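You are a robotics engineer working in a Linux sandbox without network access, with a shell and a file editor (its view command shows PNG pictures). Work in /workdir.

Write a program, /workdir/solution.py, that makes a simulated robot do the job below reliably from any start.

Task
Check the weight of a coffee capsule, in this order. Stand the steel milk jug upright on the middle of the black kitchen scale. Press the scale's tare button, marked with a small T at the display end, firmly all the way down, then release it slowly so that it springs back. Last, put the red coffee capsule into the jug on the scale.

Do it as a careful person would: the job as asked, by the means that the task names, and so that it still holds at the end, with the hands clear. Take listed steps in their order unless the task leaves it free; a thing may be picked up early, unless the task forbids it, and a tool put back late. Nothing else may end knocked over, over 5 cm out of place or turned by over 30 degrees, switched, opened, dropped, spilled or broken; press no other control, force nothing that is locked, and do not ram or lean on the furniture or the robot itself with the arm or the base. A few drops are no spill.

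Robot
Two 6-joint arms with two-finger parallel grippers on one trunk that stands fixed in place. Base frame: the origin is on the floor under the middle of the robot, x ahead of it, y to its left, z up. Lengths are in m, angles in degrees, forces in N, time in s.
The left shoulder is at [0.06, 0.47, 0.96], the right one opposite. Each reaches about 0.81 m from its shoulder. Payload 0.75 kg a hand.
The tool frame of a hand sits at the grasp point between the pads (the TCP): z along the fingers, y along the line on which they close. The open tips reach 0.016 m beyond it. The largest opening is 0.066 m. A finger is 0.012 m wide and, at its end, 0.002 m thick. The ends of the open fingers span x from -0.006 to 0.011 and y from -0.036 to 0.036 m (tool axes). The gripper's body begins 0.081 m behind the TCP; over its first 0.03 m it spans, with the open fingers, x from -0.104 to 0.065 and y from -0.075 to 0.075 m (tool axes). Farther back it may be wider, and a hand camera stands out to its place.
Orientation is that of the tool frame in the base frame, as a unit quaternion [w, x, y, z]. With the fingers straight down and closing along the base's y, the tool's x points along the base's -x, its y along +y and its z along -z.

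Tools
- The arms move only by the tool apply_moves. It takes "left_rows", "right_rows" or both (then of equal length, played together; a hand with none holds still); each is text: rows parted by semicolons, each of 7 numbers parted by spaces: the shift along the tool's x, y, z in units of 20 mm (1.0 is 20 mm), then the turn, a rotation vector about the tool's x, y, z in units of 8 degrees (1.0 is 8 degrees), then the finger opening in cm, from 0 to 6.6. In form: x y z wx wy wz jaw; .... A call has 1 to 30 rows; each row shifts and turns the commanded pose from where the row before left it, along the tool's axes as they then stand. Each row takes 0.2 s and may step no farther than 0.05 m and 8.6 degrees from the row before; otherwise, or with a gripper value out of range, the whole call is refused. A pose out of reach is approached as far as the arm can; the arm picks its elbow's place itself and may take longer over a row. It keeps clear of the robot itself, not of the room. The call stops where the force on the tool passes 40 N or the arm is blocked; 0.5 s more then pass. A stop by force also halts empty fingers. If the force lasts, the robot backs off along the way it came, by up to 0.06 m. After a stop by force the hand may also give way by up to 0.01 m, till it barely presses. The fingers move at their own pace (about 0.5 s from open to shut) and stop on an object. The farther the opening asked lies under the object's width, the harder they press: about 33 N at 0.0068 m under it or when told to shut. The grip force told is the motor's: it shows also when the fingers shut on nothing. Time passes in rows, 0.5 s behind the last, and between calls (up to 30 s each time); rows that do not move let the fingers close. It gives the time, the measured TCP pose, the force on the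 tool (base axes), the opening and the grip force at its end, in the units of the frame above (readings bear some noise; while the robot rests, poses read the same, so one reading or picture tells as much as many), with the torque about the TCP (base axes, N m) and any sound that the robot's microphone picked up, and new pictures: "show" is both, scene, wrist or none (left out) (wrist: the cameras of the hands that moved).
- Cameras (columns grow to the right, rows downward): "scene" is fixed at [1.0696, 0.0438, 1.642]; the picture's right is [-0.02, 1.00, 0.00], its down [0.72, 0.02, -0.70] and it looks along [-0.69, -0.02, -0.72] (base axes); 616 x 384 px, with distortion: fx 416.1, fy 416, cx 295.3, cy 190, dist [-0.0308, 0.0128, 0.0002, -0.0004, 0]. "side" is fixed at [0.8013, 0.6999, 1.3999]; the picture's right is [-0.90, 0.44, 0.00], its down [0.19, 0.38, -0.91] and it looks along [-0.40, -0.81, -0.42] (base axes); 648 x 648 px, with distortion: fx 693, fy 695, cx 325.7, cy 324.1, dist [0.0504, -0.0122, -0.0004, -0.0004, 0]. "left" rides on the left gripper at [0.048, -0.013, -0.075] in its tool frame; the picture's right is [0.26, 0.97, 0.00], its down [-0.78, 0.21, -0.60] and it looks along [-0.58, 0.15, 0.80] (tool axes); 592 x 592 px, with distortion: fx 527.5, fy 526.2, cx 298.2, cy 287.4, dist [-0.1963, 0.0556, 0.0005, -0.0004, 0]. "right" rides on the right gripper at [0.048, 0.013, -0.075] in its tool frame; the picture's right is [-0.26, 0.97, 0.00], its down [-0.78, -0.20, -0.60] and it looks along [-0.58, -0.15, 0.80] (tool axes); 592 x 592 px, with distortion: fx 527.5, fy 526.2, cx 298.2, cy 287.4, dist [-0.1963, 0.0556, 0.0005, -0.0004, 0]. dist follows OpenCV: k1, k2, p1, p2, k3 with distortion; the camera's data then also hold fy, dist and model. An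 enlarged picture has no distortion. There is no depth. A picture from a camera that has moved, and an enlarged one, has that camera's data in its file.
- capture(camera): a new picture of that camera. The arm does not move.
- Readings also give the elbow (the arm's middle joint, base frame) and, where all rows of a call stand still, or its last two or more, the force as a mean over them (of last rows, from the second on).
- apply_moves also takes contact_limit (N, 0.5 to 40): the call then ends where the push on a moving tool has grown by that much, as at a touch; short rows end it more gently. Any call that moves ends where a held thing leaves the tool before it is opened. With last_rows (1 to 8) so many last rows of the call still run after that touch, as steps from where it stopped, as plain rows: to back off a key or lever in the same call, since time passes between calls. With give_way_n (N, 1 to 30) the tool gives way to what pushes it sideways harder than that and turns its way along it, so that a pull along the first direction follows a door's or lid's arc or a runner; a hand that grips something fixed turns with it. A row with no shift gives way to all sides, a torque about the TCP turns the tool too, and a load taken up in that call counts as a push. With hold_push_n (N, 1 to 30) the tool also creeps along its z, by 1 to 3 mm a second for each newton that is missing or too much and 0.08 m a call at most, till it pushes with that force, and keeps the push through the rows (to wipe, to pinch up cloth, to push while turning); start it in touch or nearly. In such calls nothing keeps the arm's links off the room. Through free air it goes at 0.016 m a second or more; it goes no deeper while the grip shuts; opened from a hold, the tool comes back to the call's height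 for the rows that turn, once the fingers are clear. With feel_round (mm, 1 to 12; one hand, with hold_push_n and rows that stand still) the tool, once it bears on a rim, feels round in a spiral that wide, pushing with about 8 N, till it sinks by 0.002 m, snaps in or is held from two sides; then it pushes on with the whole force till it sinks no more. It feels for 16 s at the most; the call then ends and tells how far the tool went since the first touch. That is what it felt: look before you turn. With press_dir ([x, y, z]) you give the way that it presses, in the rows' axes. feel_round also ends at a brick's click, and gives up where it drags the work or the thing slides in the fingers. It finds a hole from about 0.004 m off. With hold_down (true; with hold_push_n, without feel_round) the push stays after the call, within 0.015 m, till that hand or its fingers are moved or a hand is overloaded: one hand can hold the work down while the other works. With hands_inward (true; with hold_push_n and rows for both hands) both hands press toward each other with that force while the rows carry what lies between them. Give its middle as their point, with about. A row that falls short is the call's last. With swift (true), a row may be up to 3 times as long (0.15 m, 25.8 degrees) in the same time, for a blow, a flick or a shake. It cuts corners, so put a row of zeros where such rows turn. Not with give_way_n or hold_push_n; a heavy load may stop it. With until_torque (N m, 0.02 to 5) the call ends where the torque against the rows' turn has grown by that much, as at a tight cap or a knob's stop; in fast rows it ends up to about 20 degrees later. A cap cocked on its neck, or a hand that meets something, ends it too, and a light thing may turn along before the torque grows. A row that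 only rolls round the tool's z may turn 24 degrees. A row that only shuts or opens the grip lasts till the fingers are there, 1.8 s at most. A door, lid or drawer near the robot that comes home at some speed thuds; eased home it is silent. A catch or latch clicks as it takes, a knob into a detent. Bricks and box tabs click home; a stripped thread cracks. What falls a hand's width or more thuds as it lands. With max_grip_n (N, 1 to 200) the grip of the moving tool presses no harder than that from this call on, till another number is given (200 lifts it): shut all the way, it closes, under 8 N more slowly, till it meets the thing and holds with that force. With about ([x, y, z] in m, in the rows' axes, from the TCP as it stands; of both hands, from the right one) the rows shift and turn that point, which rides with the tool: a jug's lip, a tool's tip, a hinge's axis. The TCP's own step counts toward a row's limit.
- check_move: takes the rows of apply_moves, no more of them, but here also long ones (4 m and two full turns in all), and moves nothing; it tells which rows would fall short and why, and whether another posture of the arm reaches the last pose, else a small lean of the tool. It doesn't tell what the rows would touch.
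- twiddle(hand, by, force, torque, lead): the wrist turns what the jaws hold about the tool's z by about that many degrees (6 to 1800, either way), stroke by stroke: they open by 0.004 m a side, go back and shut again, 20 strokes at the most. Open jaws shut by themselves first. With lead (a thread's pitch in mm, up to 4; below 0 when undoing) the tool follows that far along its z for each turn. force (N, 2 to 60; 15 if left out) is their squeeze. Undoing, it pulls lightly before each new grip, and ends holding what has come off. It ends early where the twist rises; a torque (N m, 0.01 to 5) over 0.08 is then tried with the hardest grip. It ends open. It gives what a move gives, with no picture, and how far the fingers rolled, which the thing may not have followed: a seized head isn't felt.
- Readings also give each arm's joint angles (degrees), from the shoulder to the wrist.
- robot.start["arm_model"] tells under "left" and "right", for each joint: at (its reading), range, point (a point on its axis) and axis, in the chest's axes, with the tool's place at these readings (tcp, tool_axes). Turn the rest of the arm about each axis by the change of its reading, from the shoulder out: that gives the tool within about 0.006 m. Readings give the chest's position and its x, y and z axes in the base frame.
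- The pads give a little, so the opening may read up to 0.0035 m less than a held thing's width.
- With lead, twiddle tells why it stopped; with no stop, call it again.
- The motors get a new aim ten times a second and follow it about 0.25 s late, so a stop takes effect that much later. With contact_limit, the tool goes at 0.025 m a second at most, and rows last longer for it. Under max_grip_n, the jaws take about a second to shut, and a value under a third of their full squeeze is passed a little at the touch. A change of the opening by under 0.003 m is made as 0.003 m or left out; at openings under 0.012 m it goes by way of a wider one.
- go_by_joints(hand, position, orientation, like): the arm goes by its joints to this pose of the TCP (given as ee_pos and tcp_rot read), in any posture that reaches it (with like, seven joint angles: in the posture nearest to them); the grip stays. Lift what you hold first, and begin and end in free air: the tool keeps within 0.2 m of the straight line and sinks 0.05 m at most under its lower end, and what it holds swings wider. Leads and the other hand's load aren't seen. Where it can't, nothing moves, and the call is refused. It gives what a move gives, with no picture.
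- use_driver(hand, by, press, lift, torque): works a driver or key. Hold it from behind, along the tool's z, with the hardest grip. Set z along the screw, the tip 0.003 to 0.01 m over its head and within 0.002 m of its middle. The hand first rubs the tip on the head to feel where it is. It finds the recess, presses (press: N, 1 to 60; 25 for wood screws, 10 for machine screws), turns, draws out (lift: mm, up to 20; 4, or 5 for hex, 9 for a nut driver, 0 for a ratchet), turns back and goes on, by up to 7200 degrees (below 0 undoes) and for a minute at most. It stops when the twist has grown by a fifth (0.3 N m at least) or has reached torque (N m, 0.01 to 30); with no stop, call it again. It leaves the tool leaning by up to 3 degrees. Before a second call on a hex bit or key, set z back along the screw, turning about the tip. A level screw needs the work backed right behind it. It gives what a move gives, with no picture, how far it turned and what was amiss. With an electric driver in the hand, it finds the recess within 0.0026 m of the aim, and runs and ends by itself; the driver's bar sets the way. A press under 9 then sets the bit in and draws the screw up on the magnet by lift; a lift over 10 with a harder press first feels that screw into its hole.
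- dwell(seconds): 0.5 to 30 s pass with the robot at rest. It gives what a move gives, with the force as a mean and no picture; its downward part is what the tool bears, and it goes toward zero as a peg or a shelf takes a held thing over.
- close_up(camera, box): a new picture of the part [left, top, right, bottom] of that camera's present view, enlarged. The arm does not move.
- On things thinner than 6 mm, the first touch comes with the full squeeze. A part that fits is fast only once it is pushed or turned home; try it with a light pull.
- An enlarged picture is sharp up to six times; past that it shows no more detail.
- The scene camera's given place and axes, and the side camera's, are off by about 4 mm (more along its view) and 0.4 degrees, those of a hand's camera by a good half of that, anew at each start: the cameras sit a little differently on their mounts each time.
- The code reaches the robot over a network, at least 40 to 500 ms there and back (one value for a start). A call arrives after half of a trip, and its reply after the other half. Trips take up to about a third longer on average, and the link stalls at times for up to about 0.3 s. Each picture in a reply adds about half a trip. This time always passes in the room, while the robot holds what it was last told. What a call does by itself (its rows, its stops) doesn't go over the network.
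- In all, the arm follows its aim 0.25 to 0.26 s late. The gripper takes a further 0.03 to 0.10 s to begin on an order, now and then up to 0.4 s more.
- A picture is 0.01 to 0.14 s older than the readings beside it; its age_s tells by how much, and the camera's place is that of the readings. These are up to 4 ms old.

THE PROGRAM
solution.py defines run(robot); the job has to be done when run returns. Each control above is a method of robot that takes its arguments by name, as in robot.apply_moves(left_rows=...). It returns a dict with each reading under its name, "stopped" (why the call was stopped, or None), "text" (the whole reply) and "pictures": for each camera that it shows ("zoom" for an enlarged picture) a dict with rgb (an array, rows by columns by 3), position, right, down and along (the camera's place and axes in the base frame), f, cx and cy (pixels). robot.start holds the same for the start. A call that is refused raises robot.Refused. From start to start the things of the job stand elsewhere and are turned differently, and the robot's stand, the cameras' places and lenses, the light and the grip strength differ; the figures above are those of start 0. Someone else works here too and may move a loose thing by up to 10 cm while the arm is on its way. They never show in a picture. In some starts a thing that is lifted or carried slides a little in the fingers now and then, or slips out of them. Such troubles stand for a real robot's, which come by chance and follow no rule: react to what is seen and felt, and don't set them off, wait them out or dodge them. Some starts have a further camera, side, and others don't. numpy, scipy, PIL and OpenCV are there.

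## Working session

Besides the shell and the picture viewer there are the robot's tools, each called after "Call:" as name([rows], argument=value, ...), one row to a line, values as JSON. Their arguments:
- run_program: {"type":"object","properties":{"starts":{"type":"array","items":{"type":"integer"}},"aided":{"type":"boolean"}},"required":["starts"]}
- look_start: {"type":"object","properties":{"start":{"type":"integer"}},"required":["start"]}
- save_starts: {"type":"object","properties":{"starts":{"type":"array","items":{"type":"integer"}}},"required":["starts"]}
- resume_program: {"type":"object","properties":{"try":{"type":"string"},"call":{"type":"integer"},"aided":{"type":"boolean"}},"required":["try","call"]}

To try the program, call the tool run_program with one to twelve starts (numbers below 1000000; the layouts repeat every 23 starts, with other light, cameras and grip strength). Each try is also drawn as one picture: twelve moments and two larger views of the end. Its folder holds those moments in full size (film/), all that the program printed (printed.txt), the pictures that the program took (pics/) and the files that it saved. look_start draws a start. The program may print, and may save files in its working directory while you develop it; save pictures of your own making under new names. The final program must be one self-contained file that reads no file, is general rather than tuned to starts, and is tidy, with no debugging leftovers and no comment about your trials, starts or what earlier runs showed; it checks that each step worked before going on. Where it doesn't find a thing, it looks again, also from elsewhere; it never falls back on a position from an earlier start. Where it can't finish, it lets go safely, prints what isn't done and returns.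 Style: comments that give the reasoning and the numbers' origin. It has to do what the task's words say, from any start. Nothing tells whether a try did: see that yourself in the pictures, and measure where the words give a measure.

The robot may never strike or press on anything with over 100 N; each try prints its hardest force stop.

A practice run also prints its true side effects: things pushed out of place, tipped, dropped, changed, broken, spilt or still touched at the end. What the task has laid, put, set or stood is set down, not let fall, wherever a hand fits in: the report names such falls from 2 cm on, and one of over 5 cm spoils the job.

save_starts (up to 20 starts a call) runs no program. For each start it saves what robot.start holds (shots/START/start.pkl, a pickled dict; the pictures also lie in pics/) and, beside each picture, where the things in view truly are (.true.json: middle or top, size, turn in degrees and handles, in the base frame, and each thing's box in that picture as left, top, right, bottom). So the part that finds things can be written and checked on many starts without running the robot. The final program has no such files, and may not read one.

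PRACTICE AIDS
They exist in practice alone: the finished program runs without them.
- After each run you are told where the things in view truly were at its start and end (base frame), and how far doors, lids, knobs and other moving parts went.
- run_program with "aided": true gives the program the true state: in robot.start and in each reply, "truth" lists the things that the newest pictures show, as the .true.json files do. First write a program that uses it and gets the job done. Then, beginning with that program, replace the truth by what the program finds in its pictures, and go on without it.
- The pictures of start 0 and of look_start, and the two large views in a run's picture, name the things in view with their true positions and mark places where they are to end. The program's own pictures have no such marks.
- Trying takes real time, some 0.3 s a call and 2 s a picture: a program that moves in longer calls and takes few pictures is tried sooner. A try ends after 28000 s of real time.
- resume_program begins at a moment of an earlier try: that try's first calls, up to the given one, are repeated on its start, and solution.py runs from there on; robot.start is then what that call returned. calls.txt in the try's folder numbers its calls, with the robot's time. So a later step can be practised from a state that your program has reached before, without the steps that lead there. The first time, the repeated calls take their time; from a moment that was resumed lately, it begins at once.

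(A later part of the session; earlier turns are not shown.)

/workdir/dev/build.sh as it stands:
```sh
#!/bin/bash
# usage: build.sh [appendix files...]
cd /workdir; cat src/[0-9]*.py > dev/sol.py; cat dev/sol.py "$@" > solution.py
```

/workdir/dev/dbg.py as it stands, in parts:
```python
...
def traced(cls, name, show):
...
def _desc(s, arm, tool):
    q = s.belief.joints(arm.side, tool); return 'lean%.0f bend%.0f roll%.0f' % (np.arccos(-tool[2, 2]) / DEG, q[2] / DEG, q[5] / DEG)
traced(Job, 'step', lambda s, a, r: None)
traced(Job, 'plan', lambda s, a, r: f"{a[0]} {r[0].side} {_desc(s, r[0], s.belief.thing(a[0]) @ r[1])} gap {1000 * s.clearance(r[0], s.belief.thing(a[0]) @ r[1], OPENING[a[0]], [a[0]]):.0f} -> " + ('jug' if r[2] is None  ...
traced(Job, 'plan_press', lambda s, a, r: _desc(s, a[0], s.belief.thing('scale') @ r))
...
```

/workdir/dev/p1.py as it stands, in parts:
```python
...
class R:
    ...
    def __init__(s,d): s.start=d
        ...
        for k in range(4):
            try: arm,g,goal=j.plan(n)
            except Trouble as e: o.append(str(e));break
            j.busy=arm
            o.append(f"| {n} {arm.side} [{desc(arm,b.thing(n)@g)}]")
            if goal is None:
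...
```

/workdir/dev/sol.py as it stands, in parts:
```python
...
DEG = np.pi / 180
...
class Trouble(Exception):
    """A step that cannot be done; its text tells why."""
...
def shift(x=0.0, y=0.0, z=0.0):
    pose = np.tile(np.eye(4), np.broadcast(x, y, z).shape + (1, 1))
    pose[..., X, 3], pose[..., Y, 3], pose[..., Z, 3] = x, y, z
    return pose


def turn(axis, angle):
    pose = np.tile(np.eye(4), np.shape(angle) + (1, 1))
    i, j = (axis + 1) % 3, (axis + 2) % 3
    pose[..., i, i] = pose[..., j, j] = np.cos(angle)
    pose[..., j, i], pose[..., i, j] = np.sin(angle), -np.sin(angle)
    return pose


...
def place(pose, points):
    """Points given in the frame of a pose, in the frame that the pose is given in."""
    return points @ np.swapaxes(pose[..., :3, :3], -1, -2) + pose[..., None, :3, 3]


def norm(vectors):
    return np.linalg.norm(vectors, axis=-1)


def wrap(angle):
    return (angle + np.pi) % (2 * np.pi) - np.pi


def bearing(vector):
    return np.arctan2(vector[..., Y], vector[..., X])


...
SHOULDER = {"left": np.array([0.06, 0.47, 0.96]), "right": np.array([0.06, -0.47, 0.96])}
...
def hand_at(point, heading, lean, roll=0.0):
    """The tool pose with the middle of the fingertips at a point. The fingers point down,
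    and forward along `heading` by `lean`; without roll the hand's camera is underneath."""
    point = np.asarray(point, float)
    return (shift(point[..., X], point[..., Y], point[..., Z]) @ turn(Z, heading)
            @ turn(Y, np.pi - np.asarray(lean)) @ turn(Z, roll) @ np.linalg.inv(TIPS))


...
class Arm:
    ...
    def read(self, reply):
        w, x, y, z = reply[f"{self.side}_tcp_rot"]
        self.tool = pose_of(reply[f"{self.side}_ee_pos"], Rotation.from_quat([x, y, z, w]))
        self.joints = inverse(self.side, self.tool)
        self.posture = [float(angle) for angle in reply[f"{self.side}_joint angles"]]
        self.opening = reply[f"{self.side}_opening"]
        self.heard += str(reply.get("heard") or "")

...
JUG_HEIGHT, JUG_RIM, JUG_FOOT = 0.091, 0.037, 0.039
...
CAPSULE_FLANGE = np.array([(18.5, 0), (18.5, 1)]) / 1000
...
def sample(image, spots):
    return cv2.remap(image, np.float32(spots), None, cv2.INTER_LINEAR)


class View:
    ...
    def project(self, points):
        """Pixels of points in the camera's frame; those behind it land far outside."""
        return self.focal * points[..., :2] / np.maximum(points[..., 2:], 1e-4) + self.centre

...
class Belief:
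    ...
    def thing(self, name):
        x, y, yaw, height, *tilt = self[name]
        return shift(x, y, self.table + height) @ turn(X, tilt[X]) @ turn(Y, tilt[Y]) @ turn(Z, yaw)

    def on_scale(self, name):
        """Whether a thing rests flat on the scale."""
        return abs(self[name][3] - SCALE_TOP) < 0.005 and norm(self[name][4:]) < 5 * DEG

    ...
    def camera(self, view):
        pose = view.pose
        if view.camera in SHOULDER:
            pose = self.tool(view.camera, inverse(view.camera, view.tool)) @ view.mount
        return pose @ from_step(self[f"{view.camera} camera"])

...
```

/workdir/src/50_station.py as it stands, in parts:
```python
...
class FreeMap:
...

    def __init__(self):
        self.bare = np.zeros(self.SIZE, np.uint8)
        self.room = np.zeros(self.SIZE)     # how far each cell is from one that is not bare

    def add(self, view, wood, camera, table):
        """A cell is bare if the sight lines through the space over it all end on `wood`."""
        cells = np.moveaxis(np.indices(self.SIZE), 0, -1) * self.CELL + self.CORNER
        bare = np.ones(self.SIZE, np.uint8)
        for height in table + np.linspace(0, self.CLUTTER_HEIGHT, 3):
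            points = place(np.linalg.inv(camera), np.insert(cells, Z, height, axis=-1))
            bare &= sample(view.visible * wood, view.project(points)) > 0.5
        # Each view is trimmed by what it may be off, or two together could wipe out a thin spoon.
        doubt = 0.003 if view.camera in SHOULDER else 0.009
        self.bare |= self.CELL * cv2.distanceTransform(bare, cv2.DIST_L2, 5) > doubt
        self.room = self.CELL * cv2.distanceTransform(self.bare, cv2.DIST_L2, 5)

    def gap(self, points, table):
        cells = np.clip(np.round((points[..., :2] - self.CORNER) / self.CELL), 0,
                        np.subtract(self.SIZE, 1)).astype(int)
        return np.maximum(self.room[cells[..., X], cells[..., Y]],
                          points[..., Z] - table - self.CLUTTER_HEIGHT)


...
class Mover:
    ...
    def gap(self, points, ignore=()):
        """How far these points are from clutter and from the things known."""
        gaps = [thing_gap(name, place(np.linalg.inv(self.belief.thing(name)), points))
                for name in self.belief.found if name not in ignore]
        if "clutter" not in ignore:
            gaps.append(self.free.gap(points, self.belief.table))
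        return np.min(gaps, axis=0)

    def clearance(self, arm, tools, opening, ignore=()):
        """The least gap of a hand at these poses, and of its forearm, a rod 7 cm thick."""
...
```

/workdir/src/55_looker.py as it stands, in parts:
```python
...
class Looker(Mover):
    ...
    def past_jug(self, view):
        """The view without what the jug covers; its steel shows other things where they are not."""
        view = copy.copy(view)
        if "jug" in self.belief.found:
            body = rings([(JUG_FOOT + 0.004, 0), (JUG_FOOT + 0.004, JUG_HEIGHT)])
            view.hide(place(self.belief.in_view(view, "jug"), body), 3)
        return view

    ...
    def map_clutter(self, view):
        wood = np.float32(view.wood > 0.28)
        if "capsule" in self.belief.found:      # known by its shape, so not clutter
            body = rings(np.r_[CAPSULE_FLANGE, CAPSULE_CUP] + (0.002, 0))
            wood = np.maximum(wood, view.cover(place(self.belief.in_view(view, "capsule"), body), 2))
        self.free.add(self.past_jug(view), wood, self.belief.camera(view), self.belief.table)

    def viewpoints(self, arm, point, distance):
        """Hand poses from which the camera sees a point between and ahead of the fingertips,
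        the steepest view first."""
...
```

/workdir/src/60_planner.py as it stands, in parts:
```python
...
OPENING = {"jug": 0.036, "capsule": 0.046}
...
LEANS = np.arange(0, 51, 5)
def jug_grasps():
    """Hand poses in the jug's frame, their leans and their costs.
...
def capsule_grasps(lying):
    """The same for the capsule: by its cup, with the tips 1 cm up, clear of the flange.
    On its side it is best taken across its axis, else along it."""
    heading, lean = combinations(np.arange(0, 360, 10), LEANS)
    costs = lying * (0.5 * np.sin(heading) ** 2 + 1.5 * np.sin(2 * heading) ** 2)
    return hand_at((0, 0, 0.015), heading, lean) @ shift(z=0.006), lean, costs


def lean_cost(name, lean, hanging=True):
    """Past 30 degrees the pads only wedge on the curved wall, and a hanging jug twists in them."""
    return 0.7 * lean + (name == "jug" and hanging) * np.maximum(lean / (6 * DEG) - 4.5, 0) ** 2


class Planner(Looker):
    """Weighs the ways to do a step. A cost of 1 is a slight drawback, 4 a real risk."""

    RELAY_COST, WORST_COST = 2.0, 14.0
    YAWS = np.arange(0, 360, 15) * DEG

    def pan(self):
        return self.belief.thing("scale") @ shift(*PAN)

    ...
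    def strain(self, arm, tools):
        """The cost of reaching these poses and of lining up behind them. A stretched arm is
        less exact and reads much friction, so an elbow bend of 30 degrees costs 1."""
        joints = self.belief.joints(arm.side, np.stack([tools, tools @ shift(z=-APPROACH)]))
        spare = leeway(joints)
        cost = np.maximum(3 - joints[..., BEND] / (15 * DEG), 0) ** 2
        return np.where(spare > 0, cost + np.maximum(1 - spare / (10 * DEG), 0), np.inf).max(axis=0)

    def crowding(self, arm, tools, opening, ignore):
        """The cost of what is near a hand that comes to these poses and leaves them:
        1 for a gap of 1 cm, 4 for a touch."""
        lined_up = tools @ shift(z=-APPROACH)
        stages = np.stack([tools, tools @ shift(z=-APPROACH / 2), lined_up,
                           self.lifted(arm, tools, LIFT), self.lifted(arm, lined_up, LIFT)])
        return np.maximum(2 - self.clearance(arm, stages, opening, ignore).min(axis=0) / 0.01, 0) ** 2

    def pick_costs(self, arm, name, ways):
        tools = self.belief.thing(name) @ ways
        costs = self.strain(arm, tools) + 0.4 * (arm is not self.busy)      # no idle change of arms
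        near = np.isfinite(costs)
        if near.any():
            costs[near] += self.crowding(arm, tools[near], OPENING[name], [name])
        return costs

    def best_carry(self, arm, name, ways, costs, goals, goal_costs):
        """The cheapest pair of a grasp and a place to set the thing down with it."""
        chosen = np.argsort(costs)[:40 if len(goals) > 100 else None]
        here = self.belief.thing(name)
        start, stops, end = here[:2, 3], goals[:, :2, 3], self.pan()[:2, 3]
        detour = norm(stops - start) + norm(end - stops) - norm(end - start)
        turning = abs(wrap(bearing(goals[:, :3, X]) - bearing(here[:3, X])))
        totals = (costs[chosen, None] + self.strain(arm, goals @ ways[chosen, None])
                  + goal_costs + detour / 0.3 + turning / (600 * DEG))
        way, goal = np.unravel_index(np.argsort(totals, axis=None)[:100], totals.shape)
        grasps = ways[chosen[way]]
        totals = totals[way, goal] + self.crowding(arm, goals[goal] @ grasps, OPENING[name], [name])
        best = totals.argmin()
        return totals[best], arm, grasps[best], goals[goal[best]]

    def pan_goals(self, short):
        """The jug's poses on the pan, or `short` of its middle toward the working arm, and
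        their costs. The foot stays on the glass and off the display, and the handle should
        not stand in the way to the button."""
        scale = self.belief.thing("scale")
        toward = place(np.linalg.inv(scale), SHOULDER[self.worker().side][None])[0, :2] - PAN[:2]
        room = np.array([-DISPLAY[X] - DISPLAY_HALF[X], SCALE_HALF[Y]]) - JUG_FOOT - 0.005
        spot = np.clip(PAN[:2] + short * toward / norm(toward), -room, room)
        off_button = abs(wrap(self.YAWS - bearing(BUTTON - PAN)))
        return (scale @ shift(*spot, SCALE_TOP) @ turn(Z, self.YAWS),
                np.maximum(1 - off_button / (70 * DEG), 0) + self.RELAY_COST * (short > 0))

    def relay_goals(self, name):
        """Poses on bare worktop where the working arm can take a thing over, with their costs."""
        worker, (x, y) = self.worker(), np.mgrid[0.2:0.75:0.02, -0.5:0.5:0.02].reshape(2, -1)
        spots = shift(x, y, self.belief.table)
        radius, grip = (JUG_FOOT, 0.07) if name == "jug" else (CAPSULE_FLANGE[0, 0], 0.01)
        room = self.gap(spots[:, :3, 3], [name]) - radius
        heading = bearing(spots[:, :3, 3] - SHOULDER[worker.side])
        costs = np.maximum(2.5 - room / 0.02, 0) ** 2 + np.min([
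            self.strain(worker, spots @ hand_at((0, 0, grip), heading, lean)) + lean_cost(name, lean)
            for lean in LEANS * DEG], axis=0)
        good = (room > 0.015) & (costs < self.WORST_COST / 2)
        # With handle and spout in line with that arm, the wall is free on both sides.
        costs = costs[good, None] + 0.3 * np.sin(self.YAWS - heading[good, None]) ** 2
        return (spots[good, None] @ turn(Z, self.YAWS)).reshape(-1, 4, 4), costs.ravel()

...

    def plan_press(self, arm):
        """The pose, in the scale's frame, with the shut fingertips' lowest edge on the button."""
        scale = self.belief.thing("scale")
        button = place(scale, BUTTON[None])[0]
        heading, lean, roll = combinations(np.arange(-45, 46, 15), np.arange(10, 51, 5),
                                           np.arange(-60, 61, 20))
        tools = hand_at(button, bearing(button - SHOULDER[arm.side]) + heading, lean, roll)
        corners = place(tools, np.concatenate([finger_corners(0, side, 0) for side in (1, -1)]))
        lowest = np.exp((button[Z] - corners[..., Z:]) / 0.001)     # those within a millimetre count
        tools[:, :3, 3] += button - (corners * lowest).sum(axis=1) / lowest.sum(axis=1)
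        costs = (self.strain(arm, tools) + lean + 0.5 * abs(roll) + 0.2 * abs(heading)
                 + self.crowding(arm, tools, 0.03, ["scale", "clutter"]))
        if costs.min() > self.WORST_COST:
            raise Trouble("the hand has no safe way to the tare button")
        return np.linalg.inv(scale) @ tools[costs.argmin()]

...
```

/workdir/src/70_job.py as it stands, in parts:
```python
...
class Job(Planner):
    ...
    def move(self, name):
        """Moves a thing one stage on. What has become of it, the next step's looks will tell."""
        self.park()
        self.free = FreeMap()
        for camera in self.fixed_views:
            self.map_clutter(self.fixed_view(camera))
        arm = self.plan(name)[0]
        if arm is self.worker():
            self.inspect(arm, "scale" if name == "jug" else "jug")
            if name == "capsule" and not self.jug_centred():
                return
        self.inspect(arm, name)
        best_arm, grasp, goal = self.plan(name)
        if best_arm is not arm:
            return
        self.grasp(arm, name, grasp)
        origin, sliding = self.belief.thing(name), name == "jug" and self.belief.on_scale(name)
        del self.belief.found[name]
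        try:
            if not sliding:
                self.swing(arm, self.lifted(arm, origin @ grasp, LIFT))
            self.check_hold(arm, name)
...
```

View /workdir/dev/m1.png

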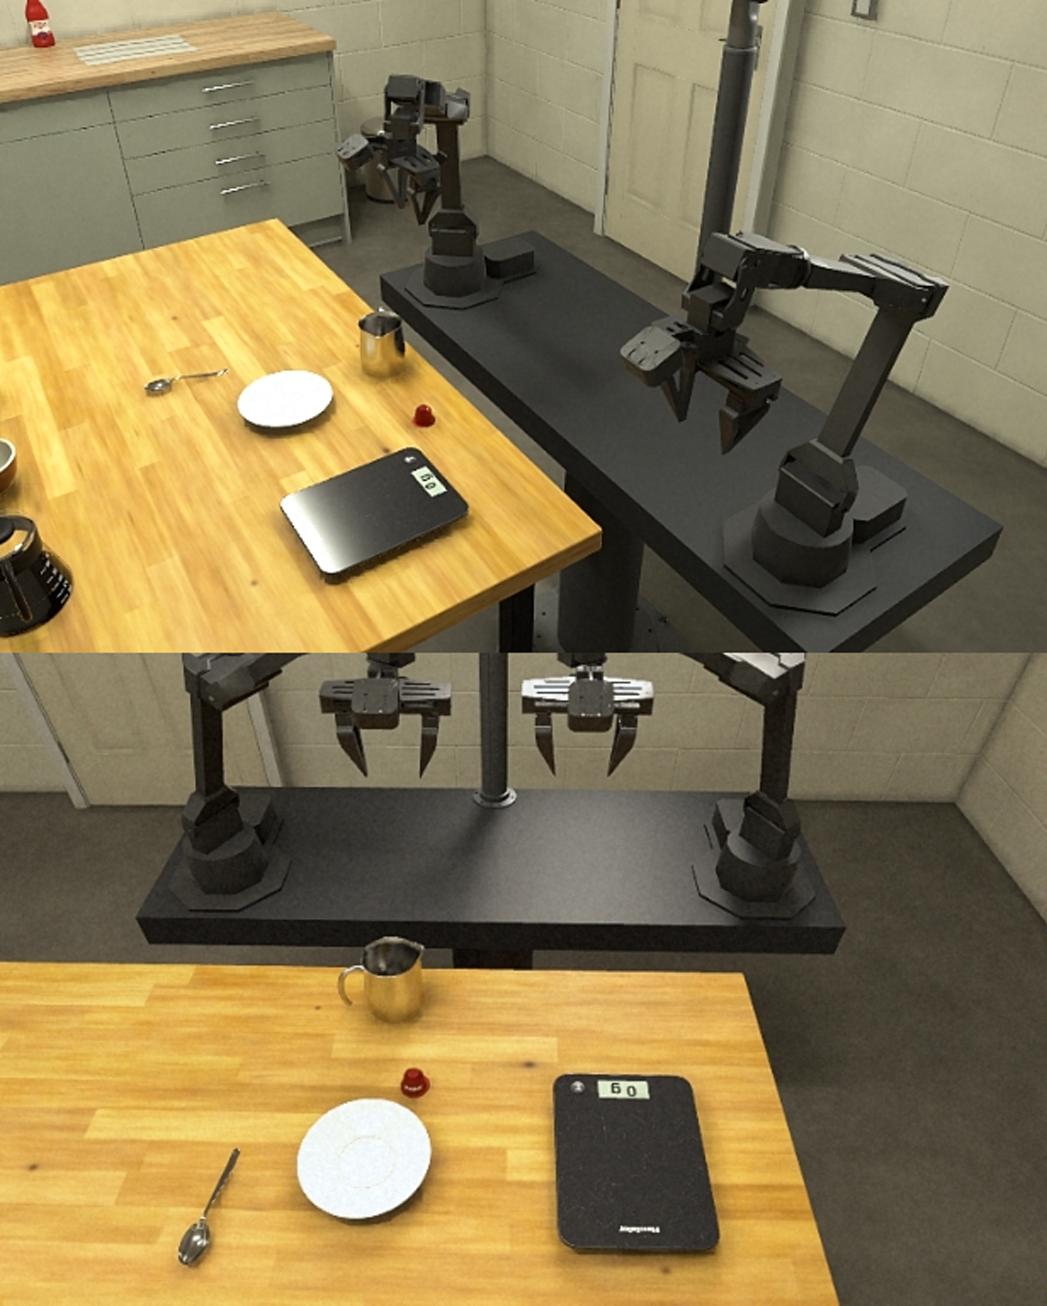

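```bash
cd /workdir; python3 - <<'EOF'
import re
p='src/60_planner.py'; s=open(p).read()
old=s[s.index("    def best_carry"):s.index("    def pan_goals")]
new='''    def best_carry(self, arm, name, ways, costs, goals, goal_costs):
        """The cheapest pair of a grasp and a place to set the thing down with it."""
        chosen = np.flatnonzero(costs <= costs.min() + 5)
        turning = abs(wrap(bearing(goals[:, :3, X]) - self.belief[name][2]))
        totals = (costs[chosen, None] + self.strain(arm, goals @ ways[chosen, None])
                  + goal_costs + turning / (600 * DEG))
        # Crowding is slow to reckon, so only the best are tested for it.
        way, goal = np.unravel_index(np.argsort(totals, axis=None)[:300], totals.shape)
        grasps = ways[chosen[way]]
        totals = totals[way, goal] + self.crowding(arm, goals[goal] @ grasps, OPENING[name], [name])
        best = totals.argmin()
        return totals[best], arm, grasps[best], goals[goal[best]]

'''
s=s.replace(old,new)
old=s[s.index("    def relay_goals"):s.index("    def plan_press")]
new='''    def relay_goals(self, arm, name):
        """Poses on bare worktop where this arm can leave a thing and the working arm can take
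        it over, with their costs."""
        worker, (x, y) = self.worker(), np.mgrid[0.2:0.75:0.015, -0.5:0.5:0.015].reshape(2, -1)
        radius, grip = (JUG_FOOT, 0.07) if name == "jug" else (CAPSULE_FLANGE[0, 0], 0.01)
        spots = np.c_[x, y, np.full(len(x), self.belief.table)]
        room = self.gap(spots, [name]) - radius
        spots, room = spots[room > 0.012], room[room > 0.012]

        def reaching(arm):
            heading = bearing(spots - SHOULDER[arm.side])
            return np.min([self.strain(arm, hand_at(spots + (0, 0, grip), heading, lean))
                           + lean_cost(name, lean) for lean in LEANS * DEG], axis=0)

        way = norm(spots - self.belief.thing(name)[:3, 3]) + norm(self.pan()[:3, 3] - spots)
        costs = (self.RELAY_COST + reaching(worker) + np.maximum(2 - room / 0.02, 0) ** 2
                 + (way - way.min(initial=1)) / 0.3)
        best = np.argsort(costs + reaching(arm))[:12]
        # With handle and spout in line with the working arm, the wall is free on both sides.
        askance = self.YAWS - bearing(spots[best] - SHOULDER[worker.side])[:, None]
        return ((shift(*spots[best].T)[:, None] @ turn(Z, self.YAWS)).reshape(-1, 4, 4),
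                (costs[best, None] + 0.3 * np.sin(askance) ** 2).ravel())

    def plan(self, name):
        """The next move of a thing: its cost, the arm, the grasp, and the pose to set it down
        at, which is None for the jug's inside. If the working arm cannot well take the thing
        and bring it there in one go, either arm first puts it where it can. A jug that stands
        on the scale is slid, so that a leaning hand can take it the last bit to a far pan."""
        worker, sliding = self.worker(), name == "jug" and self.belief.on_scale(name)
        ways, leans, costs = (jug_grasps() if name == "jug" else
                              capsule_grasps(self.belief.found[name] is lying_capsule_outline))
        picks = {arm: costs + lean_cost(name, leans, sliding) + self.pick_costs(arm, name, ways)
                 for arm in self.arms.values()}
        direct = picks[worker].min()
        options = [(direct, worker, ways[picks[worker].argmin()], None)]
        for arm, pick in picks.items():
            if not sliding and pick.min() + self.RELAY_COST < direct:
                goals, goal_costs = self.relay_goals(arm, name)
                if len(goals):
                    options.append(self.best_carry(arm, name, ways, pick, goals, goal_costs))
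        if name == "jug" and direct == min(option[0] for option in options) < np.inf:
            options = [self.best_carry(worker, name, ways, picks[worker], *self.pan_goals(short))
                       for short in ((0.0,) if sliding else (0.0, 0.035, 0.06))]
        return min(options, key=lambda option: option[0])

'''
s=s.replace(old,new)
old=s[s.index("def lean_cost"):s.index("class Planner")]
new='''def lean_cost(name, lean, sliding=False):
    """Past 30 degrees the pads only wedge on the jug's curved wall. A hanging jug then twists
    in them; one that slides on its foot is much less apt to."""
    twisting = (name == "jug") * np.maximum(lean / (6 * DEG) - 4.5, 0) ** 2
    return 0.7 * lean + twisting * (0.05 if sliding else 1.0)


'''
s=s.replace(old,new)
open(p,'w').write(s)

p='src/50_station.py'; s=open(p).read()
old=s[s.index("    def __init__(self):\n        self.bare"):s.index("    def gap(self, points, table)")]
new='''    def __init__(self):
        self.cells = np.moveaxis(np.indices(self.SIZE), 0, -1) * self.CELL + self.CORNER
        self.bare = np.zeros(self.SIZE, np.uint8)
        self.room = np.zeros(self.SIZE)     # how far each cell is from one that is not bare

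    def mark(self, bare):
        self.bare |= bare
        self.room = self.CELL * cv2.distanceTransform(self.bare, cv2.DIST_L2, 5)

    def add(self, view, wood, camera, table):
        """A cell is bare if the sight lines through the space over it all end on `wood`."""
        bare = np.ones(self.SIZE, np.uint8)
        for height in table + np.linspace(0, self.CLUTTER_HEIGHT, 3):
            points = place(np.linalg.inv(camera), np.insert(self.cells, Z, height, axis=-1))
            bare &= sample(view.visible * wood, view.project(points)) > 0.5
        # Each view is trimmed by what it may be off, or two together could wipe out a thin spoon.
        doubt = 0.003 if view.camera in SHOULDER else 0.009
        self.mark(self.CELL * cv2.distanceTransform(bare, cv2.DIST_L2, 5) > doubt)

'''
s=s.replace(old,new); open(p,'w').write(s)

p='src/55_looker.py'; s=open(p).read()
s=s.replace('''        self.free.add(self.past_jug(view), wood, self.belief.camera(view), self.belief.table)
''','''        self.free.add(self.past_jug(view), wood, self.belief.camera(view), self.belief.table)
        if "jug" in self.belief.found:          # nor is there any under it and its handle's reach
            self.free.mark(norm(self.free.cells - self.belief["jug"][:2]) < JUG_FOOT + 0.022)
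''')
open(p,'w').write(s)

p='src/70_job.py'; s=open(p).read()
s=s.replace("arm = self.plan(name)[0]","arm = self.plan(name)[1]")
s=s.replace('''        best_arm, grasp, goal = self.plan(name)
''','''        cost, best_arm, grasp, goal = self.plan(name)
        if cost > self.WORST_COST:
            raise Trouble(f"neither hand has a safe way to move the {name}")
''')
open(p,'w').write(s)
p='dev/p1.py'; s=open(p).read()
s=s.replace("try: arm,g,goal=j.plan(n)","try: cost,arm,g,goal=j.plan(n)").replace('f"| {n} {arm.side} [','f"| {n} c{cost:.1f} {arm.side} [')
open(p,'w').write(s)
p='dev/dbg.py'; s=open(p).read()
old=[l for l in s.split('\n') if l.startswith("traced(Job, 'plan',")][0]
new='''traced(Job, 'plan', lambda s, a, r: f"{a[0]} c{r[0]:.1f} {r[1].side} {_desc(s, r[1], s.belief.thing(a[0]) @ r[2])} gap {1000 * s.clearance(r[1], s.belief.thing(a[0]) @ r[2], OPENING[a[0]], [a[0]]):.0f} -> " + ('jug' if r[3] is None else f"{r[3][:3, 3] * 1000} yaw {bearing(r[3][:3, 0]) / DEG:.0f}") if np.isfinite(r[0]) else 'none')'''
s=s.replace(old,new); open(p,'w').write(s)
EOF
dev/build.sh; OMP_NUM_THREADS=1 timeout 500 python3 -u dev/p1.py
```

```text
0 2.4s | jug c3.6 right [lean30 bend83 roll-54 gap48] -> [0.46 0.03] yaw -75 [lean30 bend43 roll-28 gap48] | jug c3.1 left [lean30 bend58 roll20 gap48] -> [0.62 0.21] yaw -60 [lean30 bend44 roll29 gap66] | jug c1.1 left [lean45 bend60 roll58 gap68] -> [0.67 0.18] yaw -45 [lean45 bend42 roll30 gap68] press lean25 bend48 roll0 gap31 | capsule c2.9 left [lean50 bend29 roll5 gap10] -> drop [lean50 bend48 roll-0 gap-6] tips z -2
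1 1.1s | jug c3.7 left [lean30 bend37 roll34 gap48] -> [0.58 0.11] yaw -90 [lean30 bend40 roll16 gap66] | jug c1.4 left [lean45 bend52 roll67 gap68] -> [0.63 0.08] yaw -60 [lean45 bend36 roll21 gap68] press lean30 bend43 roll0 gap27 | capsule c3.5 left [lean50 bend31 roll-20 gap6] -> drop [lean50 bend42 roll-0 gap-6] tips z -2
2 1.9s | jug c3.4 right [lean15 bend70 roll-75 gap47] -> [ 0.4  -0.02] yaw -60 [lean15 bend51 roll-49 gap47] | jug c4.0 left [lean30 bend57 roll1 gap48] -> [0.57 0.07] yaw -60 [lean30 bend30 roll23 gap66] | jug c1.9 left [lean50 bend61 roll22 gap68] -> [0.62 0.03] yaw -60 [lean50 bend34 roll17 gap68] press lean40 bend48 roll0 gap34 | capsule c5.4 right [lean50 bend46 roll29 gap12] -> [ 0.4  -0.04] yaw 90 [lean50 bend71 roll-101 gap19] | capsule c0.6 left [lean20 bend45 roll4 gap29] -> drop [lean60 bend48 roll-0 gap-2] tips z 2
3 1.5s | jug c3.8 left [lean35 bend29 roll-16 gap49] -> [0.55 0.08] yaw -15 [lean35 bend49 roll-0 gap67] press lean20 bend50 roll-0 gap18 | capsule c3.6 right [lean25 bend41 roll-53 gap20] -> [ 0.48 -0.08] yaw -45 [lean25 bend64 roll11 gap19] | capsule c1.3 left [lean40 bend36 roll5 gap17] -> drop [lean35 bend47 roll0 gap-10] tips z -7
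4 0.7s | jug c0.7 left [lean25 bend64 roll-15 gap48] -> [0.59 0.23] yaw 135 [lean25 bend52 roll23 gap66] press lean10 bend61 roll-17 gap23 | capsule c1.0 left [lean25 bend48 roll62 gap12] -> drop [lean25 bend48 roll0 gap-12] tips z -10
5 0.7s | jug c1.9 left [lean30 bend50 roll-64 gap48] -> [0.63 0.2 ] yaw 180 [lean30 bend39 roll-3 gap66] press lean20 bend59 roll0 gap18 | capsule c0.1 left [lean5 bend52 roll-45 gap20] -> drop [lean35 bend45 roll0 gap-10] tips z -7
6 0.7s | jug c0.5 left [lean10 bend55 roll-20 gap47] -> [0.54 0.28] yaw -30 [lean10 bend52 roll13 gap65] press lean10 bend84 roll-17 gap24 | capsule c1.1 left [lean15 bend46 roll40 gap12] -> drop [lean10 bend54 roll-0 gap-15] tips z -18
7 2.3s | jug c3.1 right [lean15 bend78 roll-88 gap47] -> [0.35 0.01] yaw 120 [lean15 bend51 roll-54 gap47] | jug c2.8 left [lean25 bend65 roll-16 gap48] -> [0.58 0.15] yaw 120 [lean25 bend41 roll19 gap66] | jug c0.9 left [lean40 bend63 roll28 gap67] -> [0.63 0.12] yaw 120 [lean40 bend39 roll24 gap67] press lean25 bend46 roll0 gap24 | capsule c0.2 left [lean15 bend48 roll-53 gap21] -> drop [lean45 bend44 roll-0 gap-7] tips z -4
8 1.5s | jug c3.3 right [lean20 bend73 roll-26 gap48] -> [0.35 0.03] yaw 105 [lean20 bend52 roll-51 gap48] | jug c3.2 left [lean30 bend78 roll23 gap48] -> [0.64 0.21] yaw 135 [lean30 bend39 roll23 gap66] | jug c1.3 left [lean45 bend61 roll15 gap68] -> [0.69 0.18] yaw 135 [lean45 bend37 roll13 gap68] press lean25 bend43 roll0 gap31 | capsule c5.9 left [lean50 bend28 roll9 gap0] -> drop [lean50 bend43 roll0 gap-6] tips z -2
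9 1.1s | jug c1.3 left [lean30 bend39 roll-41 gap48] -> [0.49 0.08] yaw 0 [lean30 bend60 roll2 gap66] press lean15 bend56 roll-35 gap21 | capsule c1.1 left [lean35 bend57 roll90 gap12] -> drop [lean25 bend51 roll0 gap-12] tips z -10
10 0.9s | jug c0.8 left [lean25 bend62 roll-52 gap48] -> [0.56 0.18] yaw 135 [lean25 bend45 roll23 gap66] press lean10 bend59 roll-17 gap18 | capsule c4.5 left [lean40 bend42 roll-48 gap0] -> drop [lean25 bend51 roll0 gap-12] tips z -10
11 1.7s | jug c3.2 left [lean35 bend34 roll-13 gap49] -> [0.52 0.08] yaw 120 [lean35 bend47 roll34 gap67] press lean15 bend49 roll-17 gap18 | capsule c4.1 left [lean50 bend34 roll-3 gap3] -> drop [lean30 bend48 roll-0 gap-11] tips z -9
12 1.1s | jug c3.4 right [lean20 bend56 roll-85 gap48] -> [ 0.4  -0.01] yaw 135 [lean20 bend51 roll-57 gap59] | jug c3.4 left [lean30 bend58 roll-20 gap52] -> [0.64 0.21] yaw 135 [lean30 bend35 roll23 gap66] | jug c1.4 left [lean50 bend64 roll20 gap68] -> [0.69 0.18] yaw 135 [lean50 bend42 roll16 gap68] press lean30 bend49 roll-0 gap39 | capsule c0.4 left [lean30 bend43 roll5 gap43] -> drop [lean55 bend47 roll0 gap-4] tips z -0
13 0.9s | jug c0.9 left [lean25 bend67 roll-95 gap48] -> [0.63 0.24] yaw 0 [lean25 bend41 roll-23 gap66] press lean10 bend54 roll-17 gap20 | capsule c0.3 left [lean25 bend45 roll-6 gap42] -> drop [lean30 bend46 roll-0 gap-11] tips z -9
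14 2.2s | jug c3.3 right [lean20 bend59 roll-107 gap48] -> [0.36 0.03] yaw -60 [lean20 bend49 roll-46 gap48] | jug c3.1 left [lean30 bend75 roll1 gap48] -> [0.58 0.12] yaw -60 [lean30 bend42 roll30 gap66] | jug c1.2 left [lean45 bend63 roll27 gap68] -> [0.63 0.08] yaw -60 [lean45 bend38 roll22 gap68] press lean30 bend45 roll0 gap28 | capsule c5.6 right [lean45 bend37 roll-27 gap9] -> [0.42 0.07] yaw -30 [lean45 bend49 roll65 gap33] | capsule c0.5 left [lean5 bend49 roll2 gap21] -> drop [lean50 bend44 roll-0 gap-6] tips z -2
15 1.4s | jug c3.5 right [lean25 bend41 roll-20 gap48] -> [0.41 0.01] yaw 120 [lean25 bend51 roll-42 gap74] | jug c3.6 left [lean30 bend63 roll6 gap73] -> [0.65 0.2 ] yaw 135 [lean30 bend34 roll23 gap66] | jug c1.4 left [lean50 bend63 roll20 gap68] -> [0.69 0.18] yaw 135 [lean50 bend41 roll16 gap68] press lean30 bend48 roll0 gap39 | capsule c2.4 left [lean45 bend33 roll22 gap9] -> drop [lean55 bend46 roll0 gap-4] tips z -0
16 0.8s | jug c1.7 left [lean30 bend36 roll51 gap48] -> [0.55 0.13] yaw -75 [lean30 bend53 roll-5 gap66] press lean10 bend49 roll-33 gap27 | capsule c0.8 left [lean0 bend52 roll143 gap11] -> drop [lean25 bend44 roll-0 gap-12] tips z -10
17 1.7s | jug c5.0 right [lean20 bend94 roll7 gap48] -> [ 0.46 -0.04] yaw -75 [lean20 bend47 roll-41 gap44] | jug c1.2 left [lean30 bend39 roll27 gap49] -> [0.56 0.13] yaw -75 [lean30 bend47 roll50 gap66] press lean15 bend53 roll-18 gap22 | capsule c0.2 left [lean15 bend45 roll-19 gap21] -> drop [lean30 bend47 roll-0 gap-11] tips z -9
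18 1.1s | jug c0.7 left [lean25 bend44 roll19 gap48] -> [0.47 0.18] yaw -75 [lean25 bend78 roll37 gap66] press lean10 bend79 roll-34 gap24 | capsule c0.3 left [lean5 bend52 roll40 gap15] -> drop [lean10 bend58 roll0 gap-15] tips z -18
19 0.7s | jug c0.5 left [lean10 bend51 roll-4 gap47] -> [0.5  0.33] yaw 135 [lean10 bend64 roll35 gap65] press lean15 bend76 roll-54 gap20 | capsule c0.4 left [lean20 bend40 roll30 gap28] -> drop [lean0 bend59 roll0 gap-15] tips z -20
20 0.9s | jug c0.7 left [lean20 bend89 roll62 gap48] -> [0.57 0.23] yaw 105 [lean20 bend51 roll55 gap66] press lean10 bend67 roll-17 gap22 | capsule c0.2 left [lean15 bend47 roll17 gap32] -> drop [lean20 bend48 roll-0 gap-13] tips z -12
21 1.2s | jug c4.2 left [lean30 bend29 roll24 gap48] -> [0.58 0.13] yaw -45 [lean30 bend44 roll25 gap66] | jug c1.1 left [lean45 bend65 roll18 gap68] -> [0.63 0.09] yaw -45 [lean45 bend41 roll15 gap68] press lean30 bend48 roll0 gap28 | capsule c6.2 right [lean45 bend28 roll-56 gap11] -> [0.42 0.07] yaw -45 [lean45 bend53 roll61 gap26] | capsule c0.5 left [lean5 bend49 roll-13 gap20] -> drop [lean50 bend46 roll0 gap-6] tips z -2
22 1.8s | jug c3.2 left [lean35 bend34 roll23 gap49] -> [0.51 0.08] yaw 90 [lean35 bend55 roll64 gap67] press lean15 bend51 roll-35 gap28 | capsule c3.6 right [lean15 bend43 roll-46 gap16] -> [ 0.48 -0.08] yaw -30 [lean15 bend50 roll-9 gap18] | capsule c1.8 left [lean45 bend43 roll-26 gap11] -> drop [lean25 bend45 roll-0 gap-12] tips z -10
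```

```bash
cd /workdir; dev/build.sh dev/dbg.py; cat dev/summ2.py; ls -d tries/* runs/* 2>/dev/null | tail -3; ls
```

```text
import pickle, json, glob, numpy as np
from PIL import Image, ImageDraw
for s in range(40):
    d=pickle.load(open(f'shots/{s}/start.pkl','rb'))
    P=d['pictures']
    print(s,d['left_ee_pos'],d['right_ee_pos'],d['left_tcp_rot'], P['left']['rgb'].shape[:2],P['left']['f'],P['left']['dist'][:2],P['scene']['rgb'].shape[:2],P['scene']['f'],P['side']['rgb'].shape[:2],np.round(P['side']['position'],2))
for s in (1,2,19):
    for x in json.load(open(f'shots/{s}/pics/000_scene.true.json'))['things']: print(x)
W=Image.new('RGB',(400*4,400*3))
for i,(s,c) in enumerate([(1,'left'),(1,'right'),(2,'left'),(2,'right'),(9,'left'),(9,'right'),(14,'left'),(14,'right'),(21,'left'),(21,'right'),(19,'left'),(12,'left')]):
    im=Image.open(f'shots/{s}/pics/000_{c}.png').convert('RGB').resize((400,400))
    ImageDraw.Draw(im).text((5,5),f'{s}{c}',fill=(255,0,0))
    W.paste(im,((i%4)*400,(i//4)*400))
W.save('dev/m0.png')
runs/016_start16
runs/017_start14
runs/017_start7
debug.txt
dev
pics
runs
shots
solution.py
src
start0
```

Call:
run_program(starts=[0,1,2,8,11,13,14,15,17,18,21,22], aided=true)

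```text
start 0: the program ran to its end; ended at 219 s after 116 calls; force stops 2, the hardest at 40 N; side effects: none; picture: runs/018_start0/film.png
truly, at the start (base frame, m): milk pitcher middle [0.426, -0.132, 0.945], turned -67.0 degrees; kitchen scale pan top [0.673, 0.18, 0.918], turned -90.0 degrees; kitchen scale tare button middle [0.569, 0.125, 0.919], slid to -0.0 (shut 0.0, open 0.002); coffee capsule middle [0.556, -0.076, 0.913], turned 91.0 degrees
truly, at the end (base frame, m): milk pitcher middle [0.677, 0.163, 0.963], turned -61.0 degrees; kitchen scale pan top [0.673, 0.18, 0.918], turned -90.0 degrees; kitchen scale tare button middle [0.569, 0.125, 0.919], slid to -0.0 (shut 0.0, open 0.002); coffee capsule middle [0.673, 0.17, 0.935], turned 106.0 degrees
truly, parts that move: kitchen scale tare button slides from 0 (shut) to 2 (open) mm: -0 at the start, -0 to 2 on the way, -0 at the end
Done.

start 1: the program ran to its end; ended at 166 s after 99 calls; force stops 0; side effects: none; picture: runs/018_start1/film.png
truly, at the start (base frame, m): milk pitcher middle [0.313, -0.128, 0.945], turned -135.0 degrees; kitchen scale pan top [0.628, 0.078, 0.918], turned -90.0 degrees; kitchen scale tare button middle [0.524, 0.023, 0.919], slid to -0.0 (shut 0.0, open 0.002); coffee capsule middle [0.541, -0.082, 0.913], turned -24.0 degrees; kitchen scale middle [0.61, 0.078, 0.909], turned -90.0 degrees; saucer middle [0.62, -0.222, 0.91], turned -90.0 degrees
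truly, at the end (base frame, m): milk pitcher middle [0.633, 0.062, 0.963], turned -59.0 degrees; kitchen scale pan top [0.628, 0.078, 0.918], turned -90.0 degrees; kitchen scale tare button middle [0.524, 0.023, 0.919], slid to -0.0 (shut 0.0, open 0.002); coffee capsule middle [0.626, 0.075, 0.935], turned -28.0 degrees; teaspoon middle [0.62, -0.48, 0.907], turned -6.0 degrees
truly, parts that move: kitchen scale tare button slides from 0 (shut) to 2 (open) mm: -0 at the start, -0 to 2 on the way, -0 at the end
Done.

start 2: the program ran to its end; ended at 341 s after 202 calls; force stops 0; side effects: none; picture: runs/018_start2/film.png
truly, at the start (base frame, m): milk pitcher middle [0.452, -0.164, 0.945], turned -52.0 degrees; kitchen scale pan top [0.616, 0.03, 0.918], turned -90.0 degrees; kitchen scale tare button middle [0.512, -0.025, 0.919], slid to -0.0 (shut 0.0, open 0.002); coffee capsule middle [0.666, -0.11, 0.913], turned -135.0 degrees; saucer middle [0.608, -0.27, 0.91], turned -90.0 degrees; kitchen scale middle [0.598, 0.03, 0.909], turned -90.0 degrees
truly, at the end (base frame, m): milk pitcher middle [0.615, 0.012, 0.963], turned -69.0 degrees; kitchen scale pan top [0.616, 0.03, 0.918], turned -90.0 degrees; kitchen scale tare button middle [0.512, -0.025, 0.919], slid to -0.0 (shut 0.0, open 0.002); coffee capsule middle [0.61, 0.02, 0.936], turned -106.0 degrees
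truly, parts that move: kitchen scale tare button slides from 0 (shut) to 2 (open) mm: -0 at the start, -0 to 2 on the way, -0 at the end
Trouble: the right arm stopped in row 7 (right hand): the held thing left the tool; the commanded pose is now the measured one.
Trouble: the jug has been moved.
Trouble: the left arm stopped in row 6 (left hand): the held thing left the tool; the commanded pose is now the measured one.
Done.

start 8: the program ran to its end; ended at 205 s after 114 calls; force stops 0; side effects: none; picture: runs/018_start8/film.png
truly, at the start (base frame, m): milk pitcher middle [0.427, -0.088, 0.945], turned 69.0 degrees; kitchen scale pan top [0.685, 0.18, 0.918], turned -90.0 degrees; kitchen scale tare button middle [0.581, 0.125, 0.919], slid to -0.0 (shut 0.0, open 0.002); coffee capsule middle [0.656, 0.035, 0.913], turned -68.0 degrees
truly, at the end (base frame, m): milk pitcher middle [0.668, 0.189, 0.963], turned 133.0 degrees; kitchen scale pan top [0.685, 0.18, 0.918], turned -90.0 degrees; kitchen scale tare button middle [0.581, 0.125, 0.919], slid to -0.0 (shut 0.0, open 0.002); coffee capsule middle [0.678, 0.177, 0.935], turned -56.0 degrees
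truly, parts that move: kitchen scale tare button slides from 0 (shut) to 2 (open) mm: -0 at the start, -0 to 2 on the way, -0 at the end
Done.

start 11: the program ran to its end; ended at 224 s after 136 calls; force stops 1, the hardest at 40 N; side effects: none; picture: runs/018_start11/film.png
truly, at the start (base frame, m): milk pitcher middle [0.299, -0.134, 0.945], turned 124.0 degrees; kitchen scale pan top [0.523, 0.08, 0.918], turned -90.0 degrees; kitchen scale tare button middle [0.419, 0.025, 0.919], slid to -0.0 (shut 0.0, open 0.002); coffee capsule middle [0.519, -0.098, 0.913], turned 15.0 degrees; saucer middle [0.515, -0.22, 0.91], turned -90.0 degrees; kitchen scale middle [0.505, 0.08, 0.909], turned -90.0 degrees
truly, at the end (base frame, m): milk pitcher middle [0.514, 0.086, 0.963], turned 114.0 degrees; kitchen scale pan top [0.523, 0.08, 0.918], turned -90.0 degrees; kitchen scale tare button middle [0.419, 0.025, 0.919], slid to -0.0 (shut 0.0, open 0.002); coffee capsule middle [0.513, 0.078, 0.944], turned -34.0 degrees; saucer middle [0.515, -0.22, 0.91], turned -90.0 degrees; teaspoon middle [0.62, -0.38, 0.907], turned -6.0 degrees
truly, parts that move: kitchen scale tare button slides from 0 (shut) to 2 (open) mm: -0 at the start, -0 to 2 on the way, -0 at the end
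Done.

start 13: the program ran to its end; ended at 129 s after 74 calls; force stops 0; side effects: none; picture: runs/018_start13/film.png
truly, at the start (base frame, m): milk pitcher middle [0.363, 0.065, 0.945], turned 26.0 degrees; kitchen scale pan top [0.628, 0.245, 0.918], turned -90.0 degrees; kitchen scale tare button middle [0.524, 0.19, 0.919], slid to -0.0 (shut 0.0, open 0.002); coffee capsule middle [0.508, 0.034, 0.913], turned 56.0 degrees; kitchen scale middle [0.61, 0.245, 0.909], turned -90.0 degrees
truly, at the end (base frame, m): milk pitcher middle [0.65, 0.25, 0.963], turned 2.0 degrees; kitchen scale pan top [0.628, 0.245, 0.918], turned -90.0 degrees; kitchen scale tare button middle [0.524, 0.19, 0.919], slid to -0.0 (shut 0.0, open 0.002); coffee capsule middle [0.634, 0.248, 0.935], turned 84.0 degrees
truly, parts that move: kitchen scale tare button slides from 0 (shut) to 2 (open) mm: -0 at the start, -0 to 2 on the way, -0 at the end
Done.

start 14: the program ran to its end; ended at 212 s after 131 calls; force stops 0; side effects: none; picture: runs/018_start14/film.png
truly, at the start (base frame, m): milk pitcher middle [0.428, -0.113, 0.945], turned -17.0 degrees; kitchen scale pan top [0.628, 0.084, 0.918], turned -90.0 degrees; kitchen scale tare button middle [0.524, 0.029, 0.919], slid to -0.0 (shut 0.0, open 0.002); coffee capsule middle [0.627, -0.051, 0.913], turned -116.0 degrees; kitchen scale middle [0.61, 0.084, 0.909], turned -90.0 degrees
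truly, at the end (base frame, m): milk pitcher middle [0.634, 0.069, 0.963], turned -57.0 degrees; kitchen scale pan top [0.628, 0.084, 0.918], turned -90.0 degrees; kitchen scale tare button middle [0.524, 0.029, 0.919], slid to -0.0 (shut 0.0, open 0.002); coffee capsule middle [0.625, 0.089, 0.936], turned -141.0 degrees; teaspoon middle [0.62, -0.48, 0.907], turned -6.0 degrees
truly, parts that move: kitchen scale tare button slides from 0 (shut) to 2 (open) mm: -0 at the start, -0 to 2 on the way, -0 at the end
Done.

start 15: the program ran to its end; ended at 178 s after 115 calls; force stops 0; side effects: none; picture: runs/018_start15/film.png
truly, at the start (base frame, m): milk pitcher middle [0.521, -0.041, 0.945], turned 91.0 degrees; kitchen scale pan top [0.694, 0.18, 0.918], turned -90.0 degrees; kitchen scale tare button middle [0.59, 0.125, 0.919], slid to -0.0 (shut 0.0, open 0.002); coffee capsule middle [0.617, 0.025, 0.913], turned 54.0 degrees
truly, at the end (base frame, m): milk pitcher middle [0.677, 0.189, 0.963], turned 139.0 degrees; kitchen scale pan top [0.694, 0.18, 0.918], turned -90.0 degrees; kitchen scale tare button middle [0.59, 0.125, 0.919], slid to -0.0 (shut 0.0, open 0.002); coffee capsule middle [0.691, 0.18, 0.935], turned 47.0 degrees
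truly, parts that move: kitchen scale tare button slides from 0 (shut) to 2 (open) mm: -0 at the start, -0 to 2 on the way, -0 at the end
Done.

start 17: the program ran to its end; ended at 177 s after 93 calls; force stops 0; side effects: none; picture: runs/018_start17/film.png
truly, at the start (base frame, m): milk pitcher middle [0.363, -0.203, 0.945], turned -118.0 degrees; kitchen scale pan top [0.564, 0.13, 0.918], turned -90.0 degrees; kitchen scale tare button middle [0.46, 0.075, 0.919], slid to -0.0 (shut 0.0, open 0.002); coffee capsule middle [0.387, -0.017, 0.913], turned -46.0 degrees; saucer middle [0.556, -0.17, 0.91], turned -90.0 degrees
truly, at the end (base frame, m): milk pitcher middle [0.568, 0.113, 0.963], turned -60.0 degrees; kitchen scale pan top [0.564, 0.13, 0.918], turned -90.0 degrees; kitchen scale tare button middle [0.46, 0.075, 0.919], slid to -0.0 (shut 0.0, open 0.002); coffee capsule middle [0.552, 0.139, 0.936], turned -177.0 degrees
truly, parts that move: kitchen scale tare button slides from 0 (shut) to 2 (open) mm: -0 at the start, -0 to 2 on the way, -0 at the end
Done.

start 18: the program ran to its end; ended at 142 s after 87 calls; force stops 0; side effects: none; picture: runs/018_start18/film.png
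truly, at the start (base frame, m): milk pitcher middle [0.329, -0.097, 0.945], turned -92.0 degrees; kitchen scale pan top [0.472, 0.18, 0.918], turned -90.0 degrees; kitchen scale tare button middle [0.368, 0.125, 0.919], slid to -0.0 (shut 0.0, open 0.002); coffee capsule middle [0.392, 0.057, 0.913], turned -122.0 degrees; kitchen scale middle [0.454, 0.18, 0.909], turned -90.0 degrees
truly, at the end (base frame, m): milk pitcher middle [0.479, 0.16, 0.963], turned -76.0 degrees; kitchen scale tare button middle [0.368, 0.125, 0.919], slid to -0.0 (shut 0.0, open 0.002); coffee capsule middle [0.478, 0.176, 0.935], turned -76.0 degrees; kitchen scale middle [0.454, 0.18, 0.909], turned -90.0 degrees
truly, parts that move: kitchen scale tare button slides from 0 (shut) to 2 (open) mm: -0 at the start, -0 to 2 on the way, -0 at the end
Trouble: the jug has been moved.
Done.

start 21: the program ran to its end; ended at 231 s after 154 calls; force stops 0; side effects: none; picture: runs/018_start21/film.png
truly, at the start (base frame, m): milk pitcher middle [0.432, -0.093, 0.945], turned -68.0 degrees; kitchen scale pan top [0.628, 0.093, 0.918], turned -90.0 degrees; kitchen scale tare button middle [0.524, 0.038, 0.919], slid to -0.0 (shut 0.0, open 0.002); coffee capsule middle [0.626, -0.074, 0.913], turned -148.0 degrees; kitchen scale middle [0.61, 0.093, 0.909], turned -90.0 degrees
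truly, at the end (base frame, m): milk pitcher middle [0.689, 0.049, 0.963], turned -29.0 degrees; kitchen scale pan top [0.628, 0.093, 0.918], turned -90.0 degrees; kitchen scale tare button middle [0.524, 0.038, 0.919], slid to -0.0 (shut 0.0, open 0.002); coffee capsule middle [0.626, -0.074, 0.913], turned -148.0 degrees; teaspoon middle [0.62, -0.48, 0.907], turned -6.0 degrees
truly, parts that move: kitchen scale tare button slides from 0 (shut) to 2 (open) mm: -0 at the start, -0 to -0 on the way, -0 at the end
Trouble: something holds the left hand back.
Trouble: the fingers missed the jug.
Trouble: neither hand has a safe way to move the jug.
Trouble: neither hand has a safe way to move the jug.
Trouble: neither hand has a safe way to move the jug.
Trouble: neither hand has a safe way to move the jug.
Not done: the jug is not on the middle of the scale; the scale is not tared; the capsule is not in the jug.

start 22: the program ran to its end; ended at 198 s after 101 calls; force stops 0; side effects: none; picture: runs/018_start22/film.png
truly, at the start (base frame, m): milk pitcher middle [0.35, -0.113, 0.945], turned 97.0 degrees; kitchen scale pan top [0.506, 0.08, 0.918], turned -90.0 degrees; kitchen scale tare button middle [0.402, 0.025, 0.919], slid to -0.0 (shut 0.0, open 0.002); coffee capsule middle [0.507, -0.102, 0.913], turned -67.0 degrees; saucer middle [0.498, -0.22, 0.91], turned -90.0 degrees; kitchen scale middle [0.488, 0.08, 0.909], turned -90.0 degrees
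truly, at the end (base frame, m): milk pitcher middle [0.502, 0.093, 0.963], turned 88.0 degrees; kitchen scale pan top [0.506, 0.08, 0.918], turned -90.0 degrees; kitchen scale tare button middle [0.402, 0.025, 0.919], slid to -0.0 (shut 0.0, open 0.002); coffee capsule middle [0.496, 0.089, 0.936], turned -129.0 degrees; saucer middle [0.498, -0.22, 0.91], turned -90.0 degrees; teaspoon middle [0.62, -0.38, 0.907], turned -6.0 degrees
truly, parts that move: kitchen scale tare button slides from 0 (shut) to 2 (open) mm: -0 at the start, -0 to 2 on the way, -0 at the end
Done.
```

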